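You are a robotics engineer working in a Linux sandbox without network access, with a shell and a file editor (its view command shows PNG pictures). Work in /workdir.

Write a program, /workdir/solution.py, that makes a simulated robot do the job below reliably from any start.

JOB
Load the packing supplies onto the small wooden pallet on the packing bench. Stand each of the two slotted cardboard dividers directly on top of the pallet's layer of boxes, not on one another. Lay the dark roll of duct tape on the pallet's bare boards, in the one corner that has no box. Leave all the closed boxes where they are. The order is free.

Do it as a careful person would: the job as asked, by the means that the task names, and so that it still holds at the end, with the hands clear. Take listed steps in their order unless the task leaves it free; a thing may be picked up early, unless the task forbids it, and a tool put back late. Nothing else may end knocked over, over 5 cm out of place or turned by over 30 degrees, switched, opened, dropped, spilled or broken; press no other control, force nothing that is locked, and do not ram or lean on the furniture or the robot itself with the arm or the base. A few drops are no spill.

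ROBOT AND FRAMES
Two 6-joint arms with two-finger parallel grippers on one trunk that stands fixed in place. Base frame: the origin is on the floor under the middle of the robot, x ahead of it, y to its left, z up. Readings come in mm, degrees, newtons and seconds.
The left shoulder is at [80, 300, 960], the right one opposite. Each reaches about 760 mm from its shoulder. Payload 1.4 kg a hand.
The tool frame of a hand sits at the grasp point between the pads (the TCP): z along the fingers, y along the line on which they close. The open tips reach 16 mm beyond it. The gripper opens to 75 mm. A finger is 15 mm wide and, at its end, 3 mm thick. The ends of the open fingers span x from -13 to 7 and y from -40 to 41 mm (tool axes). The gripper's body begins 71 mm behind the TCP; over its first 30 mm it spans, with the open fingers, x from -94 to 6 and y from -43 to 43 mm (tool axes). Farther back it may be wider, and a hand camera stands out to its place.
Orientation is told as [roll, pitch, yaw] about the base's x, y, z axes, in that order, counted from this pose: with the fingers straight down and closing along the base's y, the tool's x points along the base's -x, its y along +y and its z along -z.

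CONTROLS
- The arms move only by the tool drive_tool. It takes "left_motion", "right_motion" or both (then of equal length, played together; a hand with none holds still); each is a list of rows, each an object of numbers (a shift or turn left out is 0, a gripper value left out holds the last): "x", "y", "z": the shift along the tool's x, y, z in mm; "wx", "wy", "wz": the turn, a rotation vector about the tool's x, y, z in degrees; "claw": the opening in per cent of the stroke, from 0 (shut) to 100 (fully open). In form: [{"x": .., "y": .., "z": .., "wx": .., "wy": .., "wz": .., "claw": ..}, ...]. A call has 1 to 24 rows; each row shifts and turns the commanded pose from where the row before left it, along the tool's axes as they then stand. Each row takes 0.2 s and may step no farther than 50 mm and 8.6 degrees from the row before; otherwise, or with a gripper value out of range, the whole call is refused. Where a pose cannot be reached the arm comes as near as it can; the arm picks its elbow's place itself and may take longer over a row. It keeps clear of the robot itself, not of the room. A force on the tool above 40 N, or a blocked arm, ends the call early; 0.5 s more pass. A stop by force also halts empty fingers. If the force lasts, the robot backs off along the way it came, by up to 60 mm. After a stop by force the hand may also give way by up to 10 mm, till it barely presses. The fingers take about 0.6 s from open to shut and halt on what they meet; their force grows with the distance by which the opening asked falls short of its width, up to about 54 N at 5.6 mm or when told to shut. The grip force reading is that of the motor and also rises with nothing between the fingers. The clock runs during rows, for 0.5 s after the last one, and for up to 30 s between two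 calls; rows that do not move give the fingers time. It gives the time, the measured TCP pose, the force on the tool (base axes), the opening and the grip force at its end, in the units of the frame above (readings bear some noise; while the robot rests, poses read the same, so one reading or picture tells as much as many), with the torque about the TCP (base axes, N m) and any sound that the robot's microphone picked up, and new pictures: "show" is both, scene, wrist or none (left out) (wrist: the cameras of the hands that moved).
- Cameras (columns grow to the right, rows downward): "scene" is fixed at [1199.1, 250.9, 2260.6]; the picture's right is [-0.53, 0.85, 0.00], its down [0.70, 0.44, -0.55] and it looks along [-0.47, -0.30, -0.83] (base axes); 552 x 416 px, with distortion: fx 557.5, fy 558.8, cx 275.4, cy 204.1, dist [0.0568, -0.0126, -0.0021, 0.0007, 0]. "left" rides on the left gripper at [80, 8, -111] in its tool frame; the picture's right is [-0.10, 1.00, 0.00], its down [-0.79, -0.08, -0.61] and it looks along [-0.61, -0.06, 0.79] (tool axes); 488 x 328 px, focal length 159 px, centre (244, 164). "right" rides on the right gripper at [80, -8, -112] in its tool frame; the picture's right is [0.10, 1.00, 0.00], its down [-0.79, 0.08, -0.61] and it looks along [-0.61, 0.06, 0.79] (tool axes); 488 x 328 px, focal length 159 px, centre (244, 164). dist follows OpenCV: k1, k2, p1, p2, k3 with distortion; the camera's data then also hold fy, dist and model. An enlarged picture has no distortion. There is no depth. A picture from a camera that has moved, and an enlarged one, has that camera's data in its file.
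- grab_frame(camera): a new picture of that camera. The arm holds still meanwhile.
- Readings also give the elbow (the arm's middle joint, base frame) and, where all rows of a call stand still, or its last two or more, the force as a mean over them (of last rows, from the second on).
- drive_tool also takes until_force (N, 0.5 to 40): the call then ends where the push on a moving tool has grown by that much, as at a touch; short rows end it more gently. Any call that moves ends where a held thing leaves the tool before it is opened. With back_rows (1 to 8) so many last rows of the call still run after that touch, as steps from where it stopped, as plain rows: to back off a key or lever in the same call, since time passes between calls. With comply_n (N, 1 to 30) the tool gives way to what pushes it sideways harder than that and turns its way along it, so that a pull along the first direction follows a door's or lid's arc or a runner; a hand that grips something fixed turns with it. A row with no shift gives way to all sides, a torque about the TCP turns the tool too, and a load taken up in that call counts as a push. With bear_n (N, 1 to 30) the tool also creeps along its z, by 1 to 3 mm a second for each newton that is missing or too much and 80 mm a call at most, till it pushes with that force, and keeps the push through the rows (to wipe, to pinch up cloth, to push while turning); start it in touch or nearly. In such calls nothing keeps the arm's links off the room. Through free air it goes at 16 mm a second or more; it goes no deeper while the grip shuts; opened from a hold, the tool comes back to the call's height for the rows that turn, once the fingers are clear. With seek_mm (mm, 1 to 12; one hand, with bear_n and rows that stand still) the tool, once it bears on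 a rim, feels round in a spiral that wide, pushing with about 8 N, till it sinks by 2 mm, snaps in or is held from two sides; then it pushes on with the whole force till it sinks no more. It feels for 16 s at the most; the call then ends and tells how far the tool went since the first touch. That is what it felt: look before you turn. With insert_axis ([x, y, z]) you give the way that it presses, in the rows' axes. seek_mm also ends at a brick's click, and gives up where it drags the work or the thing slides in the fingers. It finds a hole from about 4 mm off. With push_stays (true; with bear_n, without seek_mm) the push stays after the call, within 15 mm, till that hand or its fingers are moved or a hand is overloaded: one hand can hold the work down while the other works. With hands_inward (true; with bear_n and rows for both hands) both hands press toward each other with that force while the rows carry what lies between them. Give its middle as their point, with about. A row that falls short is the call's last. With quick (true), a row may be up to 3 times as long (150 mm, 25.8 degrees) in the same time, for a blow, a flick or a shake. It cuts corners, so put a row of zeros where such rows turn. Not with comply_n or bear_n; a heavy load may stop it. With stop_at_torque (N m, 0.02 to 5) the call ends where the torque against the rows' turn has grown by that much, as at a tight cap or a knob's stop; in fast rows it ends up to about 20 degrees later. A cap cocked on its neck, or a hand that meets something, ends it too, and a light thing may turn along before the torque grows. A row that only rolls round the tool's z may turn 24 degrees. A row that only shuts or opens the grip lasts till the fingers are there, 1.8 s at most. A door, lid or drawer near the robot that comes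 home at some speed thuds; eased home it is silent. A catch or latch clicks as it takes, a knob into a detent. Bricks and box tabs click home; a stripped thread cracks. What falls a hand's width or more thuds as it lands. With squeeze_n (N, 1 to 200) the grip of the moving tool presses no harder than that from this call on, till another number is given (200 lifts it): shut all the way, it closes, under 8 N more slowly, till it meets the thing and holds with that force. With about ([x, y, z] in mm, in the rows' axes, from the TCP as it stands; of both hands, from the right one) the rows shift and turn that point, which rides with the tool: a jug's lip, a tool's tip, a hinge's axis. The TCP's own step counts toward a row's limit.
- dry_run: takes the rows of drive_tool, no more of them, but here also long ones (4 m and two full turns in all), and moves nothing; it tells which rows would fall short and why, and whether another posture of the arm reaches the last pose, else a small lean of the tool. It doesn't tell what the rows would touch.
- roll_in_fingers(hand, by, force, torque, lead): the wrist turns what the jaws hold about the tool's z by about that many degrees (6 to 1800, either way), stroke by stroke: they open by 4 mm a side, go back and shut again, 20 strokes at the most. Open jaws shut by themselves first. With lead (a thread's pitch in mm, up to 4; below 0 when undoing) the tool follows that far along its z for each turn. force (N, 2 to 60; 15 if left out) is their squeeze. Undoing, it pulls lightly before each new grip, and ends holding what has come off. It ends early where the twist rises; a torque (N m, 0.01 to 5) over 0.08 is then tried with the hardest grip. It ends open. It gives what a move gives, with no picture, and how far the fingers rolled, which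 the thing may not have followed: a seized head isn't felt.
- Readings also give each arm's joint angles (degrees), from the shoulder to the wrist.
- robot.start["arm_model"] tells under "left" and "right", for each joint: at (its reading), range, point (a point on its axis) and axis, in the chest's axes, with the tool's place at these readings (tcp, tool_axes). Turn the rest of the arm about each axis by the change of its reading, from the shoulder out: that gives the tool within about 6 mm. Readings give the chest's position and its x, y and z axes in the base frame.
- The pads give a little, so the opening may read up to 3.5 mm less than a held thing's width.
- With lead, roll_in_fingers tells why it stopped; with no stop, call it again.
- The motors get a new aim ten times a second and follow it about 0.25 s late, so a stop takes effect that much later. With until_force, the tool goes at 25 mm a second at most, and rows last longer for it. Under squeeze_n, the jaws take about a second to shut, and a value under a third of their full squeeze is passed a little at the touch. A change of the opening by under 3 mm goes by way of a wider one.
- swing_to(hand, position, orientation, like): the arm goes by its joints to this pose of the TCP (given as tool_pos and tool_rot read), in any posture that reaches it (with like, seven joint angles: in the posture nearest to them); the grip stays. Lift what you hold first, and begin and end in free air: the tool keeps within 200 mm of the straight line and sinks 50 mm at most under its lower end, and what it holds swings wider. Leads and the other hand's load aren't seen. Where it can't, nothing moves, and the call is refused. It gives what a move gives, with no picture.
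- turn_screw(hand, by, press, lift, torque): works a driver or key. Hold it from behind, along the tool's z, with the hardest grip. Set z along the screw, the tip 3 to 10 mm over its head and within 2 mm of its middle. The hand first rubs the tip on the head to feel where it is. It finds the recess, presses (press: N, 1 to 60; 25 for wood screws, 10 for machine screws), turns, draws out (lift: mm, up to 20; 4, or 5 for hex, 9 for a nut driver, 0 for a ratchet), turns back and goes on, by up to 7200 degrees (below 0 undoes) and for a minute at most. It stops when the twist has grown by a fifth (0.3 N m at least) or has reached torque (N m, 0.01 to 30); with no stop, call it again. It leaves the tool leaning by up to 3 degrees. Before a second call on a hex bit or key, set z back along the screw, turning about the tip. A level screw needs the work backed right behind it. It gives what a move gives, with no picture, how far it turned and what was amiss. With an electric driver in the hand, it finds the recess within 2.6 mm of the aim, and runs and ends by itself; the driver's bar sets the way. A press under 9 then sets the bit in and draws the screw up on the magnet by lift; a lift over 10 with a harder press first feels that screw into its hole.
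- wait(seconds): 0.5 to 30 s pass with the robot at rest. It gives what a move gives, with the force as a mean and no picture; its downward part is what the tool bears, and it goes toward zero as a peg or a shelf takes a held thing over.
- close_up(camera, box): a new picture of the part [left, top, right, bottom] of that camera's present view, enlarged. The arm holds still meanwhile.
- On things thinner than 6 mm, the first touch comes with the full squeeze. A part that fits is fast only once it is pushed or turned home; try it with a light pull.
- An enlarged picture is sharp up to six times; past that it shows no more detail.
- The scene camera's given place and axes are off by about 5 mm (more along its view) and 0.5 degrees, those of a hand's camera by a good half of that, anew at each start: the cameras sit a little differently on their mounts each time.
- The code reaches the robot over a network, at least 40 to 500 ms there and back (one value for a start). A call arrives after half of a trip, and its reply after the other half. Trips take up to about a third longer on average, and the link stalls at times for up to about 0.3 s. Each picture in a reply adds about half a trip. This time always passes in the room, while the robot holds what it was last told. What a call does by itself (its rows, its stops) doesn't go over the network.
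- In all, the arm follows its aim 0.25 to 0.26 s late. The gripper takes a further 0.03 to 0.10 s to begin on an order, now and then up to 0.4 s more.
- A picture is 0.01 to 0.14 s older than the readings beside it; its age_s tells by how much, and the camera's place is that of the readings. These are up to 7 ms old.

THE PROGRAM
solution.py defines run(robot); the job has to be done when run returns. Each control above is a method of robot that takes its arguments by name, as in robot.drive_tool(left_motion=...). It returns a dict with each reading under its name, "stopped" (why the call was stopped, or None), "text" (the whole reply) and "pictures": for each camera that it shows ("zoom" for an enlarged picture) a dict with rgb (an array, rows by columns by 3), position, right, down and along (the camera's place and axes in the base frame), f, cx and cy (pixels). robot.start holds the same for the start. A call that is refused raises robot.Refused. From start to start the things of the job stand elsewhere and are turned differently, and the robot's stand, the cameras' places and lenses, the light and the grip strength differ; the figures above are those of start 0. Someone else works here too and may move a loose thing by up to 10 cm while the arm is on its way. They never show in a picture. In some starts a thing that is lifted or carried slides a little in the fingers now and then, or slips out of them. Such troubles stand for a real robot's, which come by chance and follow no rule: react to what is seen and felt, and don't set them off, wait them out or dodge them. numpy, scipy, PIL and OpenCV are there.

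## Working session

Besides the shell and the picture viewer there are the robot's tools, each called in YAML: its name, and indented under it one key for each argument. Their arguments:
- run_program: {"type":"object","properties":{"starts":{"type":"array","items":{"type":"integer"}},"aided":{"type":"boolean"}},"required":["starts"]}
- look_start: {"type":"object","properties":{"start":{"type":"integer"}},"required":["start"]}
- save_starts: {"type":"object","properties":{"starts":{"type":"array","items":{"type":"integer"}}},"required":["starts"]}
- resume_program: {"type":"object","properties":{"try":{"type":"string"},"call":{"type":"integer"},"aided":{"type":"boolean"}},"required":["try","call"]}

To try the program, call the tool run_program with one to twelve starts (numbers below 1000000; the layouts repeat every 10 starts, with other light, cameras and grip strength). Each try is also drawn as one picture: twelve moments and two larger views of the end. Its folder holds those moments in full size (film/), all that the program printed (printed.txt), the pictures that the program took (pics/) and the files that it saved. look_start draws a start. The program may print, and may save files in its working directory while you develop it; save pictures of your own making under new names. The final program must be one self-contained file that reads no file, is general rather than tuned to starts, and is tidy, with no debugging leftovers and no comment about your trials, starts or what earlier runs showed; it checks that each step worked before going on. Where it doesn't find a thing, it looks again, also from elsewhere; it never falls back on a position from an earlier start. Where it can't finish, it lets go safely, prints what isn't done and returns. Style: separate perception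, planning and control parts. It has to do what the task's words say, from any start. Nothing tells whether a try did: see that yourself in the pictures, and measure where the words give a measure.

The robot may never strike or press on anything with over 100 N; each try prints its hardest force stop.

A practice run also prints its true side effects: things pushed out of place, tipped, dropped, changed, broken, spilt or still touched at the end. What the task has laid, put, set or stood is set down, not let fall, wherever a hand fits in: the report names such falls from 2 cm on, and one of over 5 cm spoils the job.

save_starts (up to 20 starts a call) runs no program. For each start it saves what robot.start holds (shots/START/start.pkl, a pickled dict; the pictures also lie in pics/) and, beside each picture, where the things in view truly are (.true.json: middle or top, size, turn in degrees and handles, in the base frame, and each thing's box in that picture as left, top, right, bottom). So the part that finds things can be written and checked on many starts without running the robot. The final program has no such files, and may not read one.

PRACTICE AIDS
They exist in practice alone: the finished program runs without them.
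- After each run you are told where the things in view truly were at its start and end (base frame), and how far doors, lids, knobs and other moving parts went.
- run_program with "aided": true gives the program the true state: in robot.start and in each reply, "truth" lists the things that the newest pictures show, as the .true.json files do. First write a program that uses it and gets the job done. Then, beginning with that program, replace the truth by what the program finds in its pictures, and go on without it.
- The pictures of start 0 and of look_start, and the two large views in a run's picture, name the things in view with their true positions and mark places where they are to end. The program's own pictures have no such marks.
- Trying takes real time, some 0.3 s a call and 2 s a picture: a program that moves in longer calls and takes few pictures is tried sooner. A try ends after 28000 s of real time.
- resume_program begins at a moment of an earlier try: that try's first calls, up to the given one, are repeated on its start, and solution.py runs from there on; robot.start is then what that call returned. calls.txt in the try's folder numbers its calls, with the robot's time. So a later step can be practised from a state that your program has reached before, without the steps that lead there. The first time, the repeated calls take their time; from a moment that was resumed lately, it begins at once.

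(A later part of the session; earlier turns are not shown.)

```bash
cd /workdir && ls && wc -l src/*.py && cat src/10_geometry.py src/20_vision.py
```

```text
__pycache__
debug.txt
dev
old
pics
runs
shots
solution.py
src
start0
  139 src/10_geometry.py
  366 src/20_vision.py
  209 src/30_world.py
  208 src/40_arm.py
  194 src/50_plan.py
  153 src/60_control.py
  208 src/70_job.py
   44 src/85_debug.py
    2 src/90_run.py
 1523 total
"""Load a small pallet: two dividers onto its layer of boxes, a roll of tape into its free corner.

The file has four parts: perception (where things and hands are), planning (grips, places and
paths), control (moving one hand) and the job itself. Lengths are in mm, angles in degrees.
"""
from dataclasses import dataclass

import cv2
import numpy as np
from scipy.spatial.transform import Rotation

# Sizes of the things
BOX = np.array([128.0, 190.0, 110.0])
BOX_PITCH = np.array([134.0, 198.0])
PALLET = np.array([400.0, 600.0, 100.0])
DIVIDER = np.array([164.0, 246.0, 150.0])
CROSS_PANEL_Y, PANEL_THICKNESS = 41.0, 2.0
TAPE_RADIUS, CORE_RADIUS, HOLE_RADIUS, TAPE_HEIGHT = 57.5, 41.0, 38.0, 48.0

X, Y, Z = np.eye(3)
FINGERS_DOWN = np.diag([-1.0, 1.0, -1.0])


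# ======================================================================================
# Geometry
# ======================================================================================

def unit(v):
    return v / np.maximum(np.linalg.norm(v, axis=-1, keepdims=True), 1e-9)


def turn(vector):
    """Matrix of a rotation vector, or of each of many."""
    return Rotation.from_rotvec(vector, degrees=True).as_matrix()


def turn_vector(matrix):
    return Rotation.from_matrix(matrix).as_rotvec(degrees=True)


def wrap(angle, period=360.0):
    return (angle + period / 2) % period - period / 2


def bearing(v):
    return np.degrees(np.arctan2(v[..., 1], v[..., 0]))


@dataclass
class Pose:
    """A frame: its origin p and its axes as the columns of R."""
    p: np.ndarray
    R: np.ndarray

    @staticmethod
    def upright(p, yaw=0.0):
        return Pose(np.array(p, float), turn(yaw * Z))

    def __call__(self, points):
        return np.asarray(points, float) @ self.R.T + self.p

    def __matmul__(self, other):
        return Pose(self(other.p), self.R @ other.R)

    def local(self, points):
        return (np.asarray(points, float) - self.p) @ self.R

    def inverse(self):
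        return Pose(-self.p @ self.R, self.R.T)

    def shifted(self, shift):
        return Pose(self.p + shift, self.R)

    def turned(self, vector, about):
        spin = turn(vector)
        return Pose(about + spin @ (self.p - about), spin @ self.R)

    def angle_to(self, other):
        return np.linalg.norm(turn_vector(self.R.T @ other.R))

    def twist_to(self, other, pivot):
        """The turn about a pivot and the shift that take this frame to another."""
        return np.concatenate([turn_vector(other.R @ self.R.T), other(self.local(pivot)) - pivot])

    @property
    def yaw(self):
        return bearing(self.R[:, 0])

    @property
    def tilt(self):
        return np.degrees(np.arccos(np.clip(self.R[2, 2], -1, 1)))


ORIGIN = Pose.upright([0, 0, 0])


@dataclass
class Block:
    """A cuboid about the origin of its pose."""
    pose: Pose
    half: np.ndarray

    def distance(self, points):
        beyond = np.abs(self.pose.local(points)) - self.half
        return np.linalg.norm(np.maximum(beyond, 0), axis=-1) + np.minimum(beyond.max(-1), 0)

    def hides(self, points, eye, skip=3.0):
        """Which points it hides from the eye; the first `skip` mm from a point don't count."""
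        start = self.pose.local(points)
        way = self.pose.local(eye) - start
        length = np.linalg.norm(way, axis=-1)
        way = np.where(np.abs(way) < 1e-6, 1e-6, way) / length[:, None]
        a, b = (-self.half - start) / way, (self.half - start) / way
        enter, leave = np.minimum(a, b).max(-1), np.maximum(a, b).min(-1)
        return np.maximum(enter, skip) < np.minimum(leave, length)


def block(frame, low, high):
    """The cuboid between two corners that are given in a frame."""
    low, high = np.array(low, float), np.array(high, float)
    return Block(Pose(frame((low + high) / 2), frame.R), np.abs(high - low) / 2)


@dataclass
class Balls:
    """A body made of spheres."""
    centres: np.ndarray
    radii: np.ndarray

    def distance(self, points):
        return (np.linalg.norm(points[..., None, :] - self.centres, axis=-1) - self.radii).min(-1)

    def hides(self, points, eye):
        way = unit(eye - points)
        offset = self.centres - points[:, None]
        along = np.clip(np.einsum("pbk,pk->pb", offset, way), 0, np.linalg.norm(eye - points, axis=1)[:, None])
        return (np.linalg.norm(offset - along[..., None] * way[:, None], axis=-1) < self.radii).any(1)


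# ======================================================================================
# Perception: fitting outlines to pictures
# ======================================================================================

STEP, LIGHT, DARK = range(3)  # an edge shows as a step in colour, a light line or a dark line
WAYS = 12                     # directions of edges that are told apart


class View:
    """A picture and the camera that took it."""

    def __init__(self, picture, correction=ORIGIN):
        axes = np.column_stack([picture["right"], picture["down"], picture["along"]])
        self.pose = correction @ Pose(np.array(picture["position"], float), Rotation.from_matrix(axes).as_matrix())
        self.focal = np.array([picture["f"], picture.get("fy", picture["f"])], float)
        self.centre = np.array([picture["cx"], picture["cy"]], float)
        self.dist = np.array(picture.get("dist", np.zeros(5)), float)
        self.size = np.array(picture["rgb"].shape[1::-1])
        self.rgb = picture["rgb"]
        logs = np.log(cv2.GaussianBlur(self.rgb.astype(np.float32), (0, 0), 0.6) + 15)
        red, green, blue = logs.transpose(2, 0, 1)
        self.image = np.dstack([(red + green + blue) / 3, 1.2 * (red - green), 0.9 * (green - blue)])

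    def depth(self, points):
        return self.pose.local(points)[..., 2]

    def project(self, points):
        local = self.pose.local(points)
        x, y = np.moveaxis(local[..., :2] / np.maximum(local[..., 2:], 1.0), -1, 0)
        k1, k2, p1, p2, k3 = self.dist
        r = np.minimum(x * x + y * y, 1.0)
        gain = 1 + r * (k1 + r * (k2 + r * k3))
        bent = [x * gain + 2 * p1 * x * y + p2 * (r + 2 * x * x), y * gain + p1 * (r + 2 * y * y) + 2 * p2 * x * y]
        return np.stack(bent, -1) * self.focal + self.centre - 0.5

    def shows(self, points, border=2):
        pixels = self.project(points)
        return (self.depth(points) > 15) & ((pixels > border) & (pixels < self.size - 1 - border)).all(-1)

    def sample(self, pixels):
        """The picture's brightness and two colour values at these pixels."""
        flat = pixels.reshape(pixels.shape[0], -1, 2).astype(np.float32)
        values = cv2.remap(self.image, flat, None, cv2.INTER_LINEAR, borderMode=cv2.BORDER_REPLICATE)
        return values.reshape(*pixels.shape[:-1], 3)

    def window(self, points, margin):
        """The box [left, top, right, bottom] round these points, for a close-up."""
        pixels = self.project(points)
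        low, high = np.clip(pixels.min(0) - margin, 0, self.size), np.clip(pixels.max(0) + margin, 0, self.size)
        span = self.size * np.clip(((high - low) / self.size).max(), 1 / 5.5, 1.0)
        corner = np.clip((low + high - span) / 2, 0, self.size - span)
        return [int(v) for v in (*corner, *(corner + span))]


def pieces(start, end, kind, weight=1.0, length=20.0):
    """An edge cut into short pieces: rows of start, end, kind and weight (how surely it shows)."""
    start, end = np.array(start, float), np.array(end, float)
    stops = np.linspace(start, end, max(1, round(np.linalg.norm(end - start) / length)) + 1)
    return np.column_stack([stops[:-1], stops[1:], np.tile([kind, weight], (len(stops) - 1, 1))])


def circle(radius, height, kind, count=28):
    angles = np.linspace(0, 2 * np.pi, count + 1)
    radius *= 1 + (np.pi / count) ** 2 / 3
    stops = np.column_stack([radius * np.cos(angles), radius * np.sin(angles), np.full(count + 1, height)])
    return np.column_stack([stops[:-1], stops[1:], np.tile([kind, 1.0], (count, 1))])


def middles(edges):
    return (edges[:, :3] + edges[:, 3:6]) / 2


def unhidden(edges, solids, eye, frame=ORIGIN):
    points, hidden = frame(middles(edges)), np.zeros(len(edges), bool)
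    for solid in solids:
        hidden |= solid.hides(points, eye)
    return edges[~hidden]


class DividerShape:
    """A long panel along y through two cross panels; the origin is in the middle of its foot."""
    name = "divider"
    line_width = PANEL_THICKNESS + 1
    height = DIVIDER[2]
    symmetry = 180

    def __init__(self):
        self.panels = [(Pose.upright([0, 0, 0], 90), DIVIDER[1] / 2, 0.0)]  # frame, half length, rounding on top
        self.panels += [(Pose.upright([0, side * CROSS_PANEL_Y, 0]), DIVIDER[0] / 2, 14.0) for side in (-1, 1)]
        self.top = np.vstack([self._rim(panel, 0, self.height, LIGHT) for panel in self.panels])
        self.foot = np.vstack([frame(np.linspace(-half, half, 9)[:, None] * X) for frame, half, _ in self.panels])
        self.points = np.vstack([self.foot + share * self.height * Z for share in (0, 0.5, 1)])

    @staticmethod
    def _rim(panel, face, height, kind, weight=1.0):
        frame, half, rounded = panel
        inner, outer = (8.0, half - 0.7 * rounded) if rounded else (0.0, half)
        return np.vstack([pieces(frame([side * inner, face, height]), frame([side * outer, face, height]), kind, weight)
                          for side in (-1, 1)])

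    def solids(self, pose):
        return [block(pose @ frame, [-half, -1, 0], [half, 1, self.height]) for frame, half, _ in self.panels]

    def seen_from(self, eye):
        edges = []
        for panel in self.panels:
            frame, half, rounded = panel
            along, across, up = frame.local(eye)
            near = np.copysign(PANEL_THICKNESS / 2, across)
            for height, lead, weight in ((self.height, up - self.height, 1.0), (0.0, -up, 0.4)):
                cut_shows = lead > 0.2 * np.linalg.norm(eye)
                edges.append(self._rim(panel, 0 if cut_shows else near, height, LIGHT if cut_shows else STEP, weight))
            for end in (-half, half):
                face, weight = (near, 1.0) if along / end < 1 else (-near, 0.7)
                edges.append(pieces(frame([end, face, 4]), frame([end, face, self.height - 4 - rounded]), STEP, weight))
            if rounded:
                crease = [np.copysign(PANEL_THICKNESS / 2, along), near]
                edges.append(pieces(frame([*crease, 8]), frame([*crease, self.height - 8]), STEP, 0.3))
        return unhidden(np.vstack(edges), [Block(s.pose, s.half - 0.9) for s in self.solids(ORIGIN)], eye)


class TapeShape:
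    """A dark ring with a light core; the origin is in the middle of its lower face."""
    name = "tape"
    line_width = CORE_RADIUS - HOLE_RADIUS
    height = TAPE_HEIGHT
    symmetry = 0

    def __init__(self):
        core = (CORE_RADIUS + HOLE_RADIUS) / 2
        self.top, self.bottom = (np.vstack([circle(TAPE_RADIUS, z, STEP), circle(core, z, LIGHT)])
                                 for z in (self.height, 0))
        self.points = np.vstack([circle(TAPE_RADIUS, z, STEP, 16)[:, :3] for z in (0, self.height)])

    def solids(self, pose):
        return [block(pose @ Pose.upright([0, 0, 0], yaw), [-TAPE_RADIUS, -24, 0], [TAPE_RADIUS, 24, self.height])
                for yaw in (0, 45, 90, 135)]

    def seen_from(self, eye):
        seen = []
        for face, lead in ((self.top, eye[2] - self.height), (self.bottom, -eye[2])):
            facing = (face[:, 6] == STEP) & (unit(middles(face)[:, :2]) @ eye[:2] > TAPE_RADIUS)
            seen.append(face if lead > 0.12 * np.linalg.norm(eye) else face[facing])
        reach = np.linalg.norm(eye[:2])
        if reach > 1.5 * TAPE_RADIUS:
            for side in (-1, 1):
                foot = turn((bearing(eye) + side * np.degrees(np.arccos(TAPE_RADIUS / reach))) * Z) @ X * TAPE_RADIUS
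                seen.append(pieces(foot + 2 * Z, foot + (self.height - 2) * Z, STEP, length=9.0))
        return np.vstack(seen)


class LayerShape:
    """Three by three boxes, less one corner; the origin is in the middle of their top."""
    line_width = 6.0
    height = 0.0
    symmetry = 180

    def __init__(self, free=None):
        self.free = free
        cells = [(i, j) for i in (-1, 0, 1) for j in (-1, 0, 1) if (i, j) != free]
        edges = []
        for cell in cells:
            for axis, side in ((0, -1), (0, 1), (1, -1), (1, 1)):
                out, along = np.eye(3)[axis] * side, np.eye(3)[1 - axis] * (BOX[1 - axis] / 2 - 4)
                middle = np.array([*(cell * BOX_PITCH), 0])
                if tuple(cell + out[:2]) not in cells:
                    middle += out * (BOX[axis] / 2 - 0.5)
                    edges.append(pieces(middle - along, middle + along, STEP, length=30.0))
                elif side > 0:
                    middle += out * BOX_PITCH[axis] / 2
                    edges.append(pieces(middle - along, middle + along, DARK, length=30.0))
        self.top = np.vstack(edges)
        self.points = middles(self.top)

    def seen_from(self, eye):
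        return self.top


def edge_responses(sample, flank):
    """How plainly a step, a light line and a dark line show; sample(d) gives the colours d across the edge."""
    middle, before, after = sample(0)[..., 0], sample(-flank)[..., 0], sample(flank)[..., 0]
    step = np.sqrt(np.square(sample(1.0) - sample(-1.0)).sum(-1))
    lines = middle - np.maximum(before, after), np.minimum(before, after) - middle
    return [step, *(1.5 * np.maximum(line, 0) for line in lines)]


def edge_maps(image, flank):
    """For each kind and direction of edge, how surely each pixel of an image shows one (0 to 1)."""
    def slid(source, way):
        return cv2.warpAffine(source, np.column_stack([np.eye(2), way]), source.shape[1::-1],
                              borderMode=cv2.BORDER_REPLICATE)

    maps = np.zeros((3, WAYS, *image.shape[:2]), np.float32)
    for way in range(WAYS):
        along, across = turn(way * 180 / WAYS * Z)[:2, :2].T
        smooth = (slid(image, -2.5 * along) + image + slid(image, 2.5 * along)) / 3
        maps[:, way] = edge_responses(lambda d: slid(smooth, d * across), flank)
    return maps ** 2 / (maps ** 2 + 0.12 ** 2)


def widened(strength, blur):
    """How near each pixel is to an edge, beyond what its surroundings give by chance."""
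    width = 2 * int(blur) + 1
    near = cv2.GaussianBlur(cv2.dilate(strength, np.ones((width, width))), (0, 0), blur / 2)
    return near - 0.7 * cv2.blur(near, (4 * width + 13,) * 2)


def way_of(directions):
    return np.rint(bearing(directions) * WAYS / 180).astype(int) % WAYS


def freedom(shift, lift, yaw, tilt):
    """Twists (turn, shift) whose sizes say how far a guess may be off in each way."""
    sizes = np.array([tilt, tilt, yaw, shift, shift, lift], float)
    return np.diag(sizes)[sizes > 0]


class Outline:
    """The pieces of a shape's edges that one picture would show if the shape had a certain pose."""

    def __init__(self, shape, pose, view, solids, border=2):
        edges = unhidden(shape.seen_from(pose.local(view.pose.p)), solids, view.pose.p, pose)
        start, end = view.project(pose(edges[:, :3])), view.project(pose(edges[:, 3:6]))
        keep = view.shows(pose(middles(edges)), border) & (np.linalg.norm(end - start, axis=1) > 1.5)
        self.view, self.start, self.end = view, start[keep], end[keep]
        self.points, self.kind, self.weight = pose(middles(edges[keep])), edges[keep, 6].astype(int), edges[keep, 7]
        self.normal = unit(self.end - self.start) @ [[0, 1], [-1, 0]]
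        self.flank = 1.3 + 0.6 * shape.line_width * view.focal[0] / view.depth(self.points)

    def moved(self, twists, pivot):
        """The pieces' pixels after each of many twists about a pivot."""
        turned = (self.points - pivot) @ np.swapaxes(turn(twists[:, :3]), 1, 2)
        return self.view.project(turned + pivot + twists[:, None, 3:])

    def slope(self, twists, pivot):
        """By how many pixels each twist moves each piece across itself."""
        return 100 * np.einsum("tpk,pk->pt", self.moved(twists / 100, pivot) - self.view.project(self.points), self.normal)

    def overlap(self, maps, twists, pivot, blur):
        """For each twist, the weight of the pieces that it lays near fitting edges."""
        columns, rows = np.moveaxis(np.rint(self.moved(twists, pivot)).astype(int) + 1, -1, 0)
        columns, rows = np.clip(columns, 0, self.view.size[0] + 1), np.clip(rows, 0, self.view.size[1] + 1)
        ways, total = way_of(self.end - self.start), 0.0
        for kind, way in set(zip(self.kind, ways)):
            group = (self.kind == kind) & (ways == way)
            total += np.pad(widened(maps[kind, way], blur), 1)[rows[:, group], columns[:, group]] @ self.weight[group]
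        return total

    def crossings(self, reach=12):
        """The strength and the exact offset of the edges that lie beside each piece, pixel by pixel."""
        offsets = np.arange(-reach - 1, reach + 2)
        line = self.start[:, None] + np.linspace(0.05, 0.95, 7)[:, None] * (self.end - self.start)[:, None]

        def sample(shift):
            across = (offsets + np.reshape(shift, (-1, 1)))[..., None] * self.normal[:, None]
            return self.view.sample(line[:, None] + across[:, :, None]).mean(2)

        response = np.choose(self.kind[:, None], edge_responses(sample, self.flank))
        left, here, right = response[:, :-2], response[:, 1:-1], response[:, 2:]
        strength = np.where((here >= left) & (here > right), here ** 2 / (here ** 2 + 0.07 ** 2), 0)
        vertex = 0.5 * (right - left) / np.maximum(2 * here - left - right, 1e-6)
        return strength, offsets[1:-1] + np.clip(vertex, -0.5, 0.5)


@dataclass
class Fit:
    pose: Pose
    support: float  # share of the visible outline that the pictures bear out, beyond chance
    extent: float   # weight of the outline's pieces that are in view

    def good(self, least=0.55):
        return self.support > least and self.extent > 12


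class Fitter:
    """Finds the pose near a guess at which a shape's outline lies on the edges in some pictures.

    A pose is told as a move: so many of each twist about the pivot, from the guess.
    """

    def __init__(self, shape, guess, views, twists, solids=(), pivot=None):
        self.shape, self.guess, self.views, self.solids = shape, guess, views, solids
        self.twists = np.linalg.qr(twists, mode="r")
        self.pivot = guess(shape.height * Z) if pivot is None else pivot

    def best(self):
        fits = [(self._polish(move), move) for move in self._search()]
        nothing = Fit(self.guess, 0.0, 0.0), 0.0
        return max(fits, key=lambda pair: pair[0].support - 0.004 * np.square(pair[1]).sum(), default=nothing)[0]

    def _pose(self, move):
        twist = move @ self.twists
        return self.guess.turned(twist[:3], self.pivot).shifted(twist[3:])

    def _outlines(self, pose, border=2):
        outlines = [Outline(self.shape, pose, view, self.solids, border) for view in self.views]
        return [outline for outline in outlines if len(outline.points) >= 6]

    def _search(self, count=4):
        """A few distinct moves that lay the outline near edges, by a narrowing random search."""
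        outlines, rng, size = self._outlines(self.guess, -30), np.random.default_rng(0), len(self.twists)
        if not outlines:
            return []
        maps = [edge_maps(outline.view.image, np.median(outline.flank)) for outline in outlines]
        slope = np.vstack([outline.slope(self.twists, self.pivot) for outline in outlines])
        metric, weight = slope.T @ slope / len(slope), sum(outline.weight.sum() for outline in outlines)
        moves = 1.3 * rng.standard_normal((8000, size))
        for blur in np.geomspace(np.clip(np.sqrt(metric.trace()) / 5, 1.5, 8), 1.0, 6):
            score = sum(o.overlap(m, moves @ self.twists, self.pivot, blur) for o, m in zip(outlines, maps)) / weight
            ranked, best = moves[np.argsort(0.004 * (moves ** 2).sum(1) - score)], []
            while len(ranked) and len(best) < 20:
                best.append(ranked[0])
                apart = ranked - ranked[0]
                ranked = ranked[((apart @ metric) * apart).sum(1) > max(blur, 2.5) ** 2]
            spread = np.linalg.cholesky(np.linalg.inv(metric * size / (1.5 * blur) ** 2 + 3 * np.eye(size)))
            moves = np.vstack([best, np.repeat(best, 100, 0) + rng.standard_normal((100 * len(best), size)) @ spread.T])
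        return best[:count]

    def _polish(self, move):
        """The fit that least squares on the nearest edges reach from a move."""
        for blurs in ((3.0, 2.5, 2.0), (2.0, 1.5, 1.2), (1.2, 1.0, 1.0), ()):
            outlines = self._outlines(self._pose(move))
            if not outlines:
                return Fit(self.guess, 0.0, 0.0)
            strength, offset = (np.vstack(part) for part in zip(*(outline.crossings() for outline in outlines)))
            slope = np.vstack([o.slope(self.twists, self.pivot + move @ self.twists[:, 3:]) for o in outlines])
            weight, step = np.concatenate([outline.weight for outline in outlines]), np.zeros(len(move))
            for blur in blurs:
                pull = strength * np.exp(-0.5 * ((offset - (slope @ step)[:, None]) / blur) ** 2)
                target = np.take_along_axis(offset, pull.argmax(1)[:, None], 1)[:, 0]
                weighted = slope.T * weight * pull.max(1)
                step = np.linalg.solve(weighted @ slope + 0.5 * np.eye(len(move)), weighted @ target - 0.5 * move)
            move = move + step
        borne, *beside = (np.average((strength * np.exp(-0.5 * ((offset - shift) / 1.3) ** 2)).max(1), weights=weight)
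                          for shift in (0, -11, -8, -5, 5, 8, 11))
        return Fit(self._pose(move), (borne - np.mean(beside)) / (1 - np.mean(beside)), weight.sum())


def candidates(shape, view, foot, area, count, cell=4.0, yaw_step=4.0):
    """Likely upright poses of a shape with its origin at height `foot`, found by the edges of its top.

    Gives pairs of score and pose. `area` is [[x, y], [x, y]], two corners of where its middle may be.
    """
    pad = int(np.linalg.norm(middles(shape.top)[:, :2], axis=1).max() / cell) + 2
    xs, ys = (np.arange(low - pad * cell, high + pad * cell, cell / 2) for low, high in zip(*area))
    grid = np.stack([*np.meshgrid(xs, ys), np.full((len(ys), len(xs)), foot + shape.height)], -1)
    maps = edge_maps(view.sample(view.project(grid)), 1.5 + shape.line_width / cell) * view.shows(grid)
    kinds = shape.top[:, 6].astype(int)
    near = {kind: [widened(each, 1.0)[::2, ::2].copy() for each in maps[kind]] for kind in set(kinds)}
    rows, columns = len(ys[::2]) - 2 * pad, len(xs[::2]) - 2 * pad
    best, best_yaw = np.full((rows, columns), -1.0), np.zeros((rows, columns))
    for yaw in np.arange(-shape.symmetry / 2, shape.symmetry / 2, yaw_step) if shape.symmetry else [0.0]:
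        turned = Pose.upright([0, 0, 0], yaw)
        spots = np.rint(turned(middles(shape.top))[:, :2] / cell).astype(int) + pad
        score = sum(near[kind][way][j:j + rows, i:i + columns] for (i, j), kind, way
                    in zip(spots, kinds, way_of(turned(shape.top[:, 3:6] - shape.top[:, :3])))) / len(spots)
        best_yaw[score > best] = yaw
        best = np.maximum(best, score)
    found = []
    for _ in range(count):
        j, i = np.unravel_index(best.argmax(), best.shape)
        found.append((best[j, i], Pose.upright([xs[2 * (i + pad)], ys[2 * (j + pad)], foot], best_yaw[j, i])))
        best[max(j - 6, 0):j + 7, max(i - 6, 0):i + 7] = -1
    return found
```

```bash
cd /workdir && cat src/30_world.py
```

```text
# ======================================================================================
# Perception: what stands where
# ======================================================================================

DIVIDER_SHAPE, TAPE_SHAPE = DividerShape(), TapeShape()
WORK_AREA = [[280, -750], [1050, 750]]


@dataclass(eq=False)
class Thing:
    shape: object
    pose: Pose = None   # where it was last known to be
    seen: bool = False  # whether the last look bore that out

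    @property
    def name(self):
        return self.shape.name

    def solids(self):
        return self.shape.solids(self.pose) if self.pose else []


def solids_of(things, without=None):
    return [solid for thing in things if thing is not without for solid in thing.solids()]


class Pallet:
    """The pallet with its layer of boxes, and the bench that it stands on."""

    def __init__(self, shape, pose):
        self.shape, self.pose = shape, pose

    @property
    def top(self):
        return self.pose.p[2]

    @property
    def boards(self):
        return self.top - BOX[2]

    @property
    def bench(self):
        return self.boards - PALLET[2]

    @property
    def corner(self):
        """The middle of the free corner, on the boards."""
        return self.pose([*(self.shape.free * BOX_PITCH), -BOX[2]])

    def boxes(self):
        """The layer as two overlapping blocks that leave out the free corner."""
        free, outer = np.array(self.shape.free), BOX_PITCH + BOX[:2] / 2
        ends = (np.where(np.arange(2) == axis, BOX[:2] / 2, outer) * free for axis in (0, 1))
        return [block(self.pose, [*(-outer * free), -BOX[2]], [*end, 0]) for end in ends]

    def solids(self):
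        x, y, _ = PALLET / 2
        under = self.bench - self.top
        bench = block(self.pose, [-x - 50, -1500, under - 60], [1200, 1500, under])
        return self.boxes() + [block(self.pose, [-x, -y, under], [x, y, -BOX[2]]), bench]

    def margin_on_layer(self, pose):
        """How far inside the layer's outline a divider's foot is."""
        points = pose(DIVIDER_SHAPE.foot)
        return -np.min([Block(box.pose, box.half + 1e3 * Z).distance(points) for box in self.boxes()], 0).max()

    def holds(self, thing):
        """Whether a thing was seen to rest where the job wants it."""
        if not thing.seen or thing.pose.tilt > 6:
            return False
        if thing.shape is DIVIDER_SHAPE:
            return abs(thing.pose.p[2] - self.top) < 15 and self.margin_on_layer(thing.pose) > 0
        off = np.abs((thing.pose.p - self.corner) @ self.pose.R)
        return bool((off < [22, 45, 15]).all())


class Camera:
    """The scene camera, or the camera of a hand."""

    def __init__(self, link, hand=None):
        self.link, self.hand, self.name = link, hand, hand.side if hand else "scene"
        self.correction = ORIGIN  # takes the camera from its stated place to its true one
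        self.whole = None

    def look(self):
        if self.hand:
            self.link.call("wait", seconds=0.5)
        picture = self.link.call("grab_frame", camera=self.name)["pictures"][self.name]
        if self.hand:
            self.correction = self.hand.pose @ self.hand.read.inverse()
        self.whole = View(picture, self.correction)
        return self.whole

    def close_up(self, points, margin):
        """A new, enlarged picture of some points, with `margin` mm round them."""
        window = self.whole.window(points, margin * self.whole.focal[0] / max(self.whole.depth(points).mean(), 50))
        return View(self.link.call("close_up", camera=self.name, box=window)["pictures"]["zoom"], self.correction)


class Eyes:
    """Finds the pallet and the things, and tells the arms where they truly are."""

    def __init__(self, link, hands):
        self.hands, self.scene = hands, Camera(link)
        self.on = {hand: Camera(link, hand) for hand in hands}

    def _arms(self, camera):
        return [hand.fingers() if hand is camera.hand else hand.body() for hand in self.hands]

    def find_pallet(self):
        """The pallet, or None. Levels the scene camera by the layer of boxes."""
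        view, arms = self.scene.look(), self._arms(self.scene)
        found = [candidates(LayerShape(), view, top, WORK_AREA, 1, cell=6.0, yaw_step=3.0)[0]
                 for top in range(870, 1300, 40)]
        guess = max(found, key=lambda pair: pair[0])[1]
        shapes = [LayerShape((i, j)) for i in (-1, 1) for j in (-1, 1)]
        fits = [Fitter(shape, guess, [view], freedom(15, 25, 2, 0), arms).best() for shape in shapes]
        shape, fit = max(zip(shapes, fits), key=lambda pair: pair[1].support)
        if not fit.good():
            return None
        views = [self.scene.close_up(fit.pose(shape.points[shape.points[:, 1] * side > -20]), 15) for side in (-1, 1)]
        fit = Fitter(shape, fit.pose, views, freedom(4, 8, 0.5, 0.4), arms).best()
        level = Pose.upright(fit.pose.p, fit.pose.yaw)
        self.scene.correction = level @ fit.pose.inverse() @ self.scene.correction
        return Pallet(shape, level) if fit.good() else None

    def tie(self, hand, pallet, doubt):
        """Makes a hand's camera and the scene camera, which may be `doubt` mm off, agree on the pallet."""
        layer = Thing(pallet.shape, pallet.pose)
        if not self.follow(hand, layer, [], freedom(doubt, doubt, 0.3, 0.2)):
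            return False
        shift = layer.pose.p - pallet.pose.p
        self.scene.correction, pallet.pose = self.scene.correction.shifted(shift), pallet.pose.shifted(shift)
        return True

    def _measure(self, camera, shape, guess, twists, solids, pivot=None, margin=25):
        """Fits a shape in a close-up."""
        if camera.whole.shows(guess(shape.points)).mean() < 0.4:
            return Fit(guess, 0.0, 0.0)
        view = camera.close_up(guess(shape.points), margin)
        fit = Fitter(shape, guess, [view], twists, [*solids, *self._arms(camera)], pivot).best()
        debug_fit("measure", shape, guess, fit, view)
        return fit

    def _search(self, camera, shape, feet, solids, others):
        """The pose of an upright thing of this shape, at any of these heights and none of the others, or None."""
        view, yaw = camera.whole, 2.0 if shape.symmetry else 0.0
        taken = np.reshape([view.project(other.pose(shape.height * Z)) for other in others], (-1, 2))
        found = [pair for foot in feet for pair in candidates(shape, view, foot, WORK_AREA, 3)
                 if (np.linalg.norm(taken - view.project(pair[1](shape.height * Z)), axis=1) > 25).all()]
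        fits = [Fitter(shape, pose, [view], freedom(5, 3, yaw, 0), [*solids, *self._arms(camera)]).best()
                for _, pose in sorted(found, key=lambda pair: -pair[0])[:6]]
        debug("rough", shape.name, fits)
        fits = [self._measure(camera, shape, fit.pose, freedom(4, 6, yaw, 1.5), solids)
                for fit in sorted(fits, key=lambda fit: -fit.support)[:3] if fit.good(0.35)]
        return max((fit for fit in fits if fit.good(0.58)), key=lambda fit: fit.support, default=Fit(None, 0, 0)).pose

    def survey(self, pallet, things, hand=None):
        """Looks for each thing that isn't marked as seen: first where it was, then everywhere."""
        camera = self.on[hand] if hand else self.scene
        camera.look()
        for thing in things:
            if thing.pose and not thing.seen:
                solids = pallet.boxes() + solids_of(things, thing)
                fit = self._measure(camera, thing.shape, thing.pose, freedom(7, 5, 3, 2), solids)
                if fit.good(0.58):
                    thing.pose, thing.seen = fit.pose, True
        for thing in things:
            if thing.seen:
                continue
            seen = [other for other in things if other.seen]
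            alike = [other for other in seen if other.shape is thing.shape]
            if any(abs(other.pose.p[2] - pallet.bench - DIVIDER[2]) < 20 for other in alike):
                pose = alike[0].pose.shifted(-DIVIDER[2] * Z)  # only a divider can bear another at that height
            else:
                feet = [pallet.bench, pallet.bench + BOX[2], pallet.top]
                feet += [pallet.bench + DIVIDER[2]] * (thing.shape is DIVIDER_SHAPE)
                pose = self._search(camera, thing.shape, feet, pallet.boxes() + solids_of(seen), alike)
            if pose:
                thing.pose, thing.seen = pose, True

    def _sight(self, hand, shape, guess, twists, solids):
        camera = self.on[hand]
        fit = Fitter(shape, guess, [camera.look()], twists, [*solids, *self._arms(camera)], hand.pose.p).best()
        debug_fit("sight", shape, guess, fit, camera.whole, hand)
        return fit

    def follow(self, hand, thing, solids, doubt=freedom(5, 5, 1.5, 0.4)):
        """Looks at a resting thing from a hand and corrects the poses of both. False if it isn't there."""
        fit = self._sight(hand, thing.shape, thing.pose, np.vstack([hand.doubt(), doubt]), solids)
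        from_hand = hand.pose.inverse() @ fit.pose
        if not (fit.good(0.5) and hand.learn(fit.pose.twist_to(thing.pose, hand.pose.p), doubt)):
            return False
        thing.pose = hand.pose @ from_hand
        return True

    def in_fingers(self, hand, shape, held):
        """How a thing lies in the fingers now: its pose in the tool frame, or None."""
        fit = self._sight(hand, shape, hand.pose @ held, freedom(7, 7, 6, 6), [])
        return hand.pose.inverse() @ fit.pose if fit.good(0.5) else None

    def locate_load(self, hand, shape, held, solids, trust):
        """Finds a held thing with the scene camera and corrects the hand's pose by this share of the error."""
        guess, doubt = hand.pose @ held, freedom(3, 3, 1, 1)
        self.scene.look()
        fit = self._measure(self.scene, shape, guess, np.vstack([hand.doubt() / 1.5, doubt]), solids, hand.pose.p, 40)
        return fit.good(0.5) and hand.learn(trust * guess.twist_to(fit.pose, hand.pose.p), doubt / 2)
```

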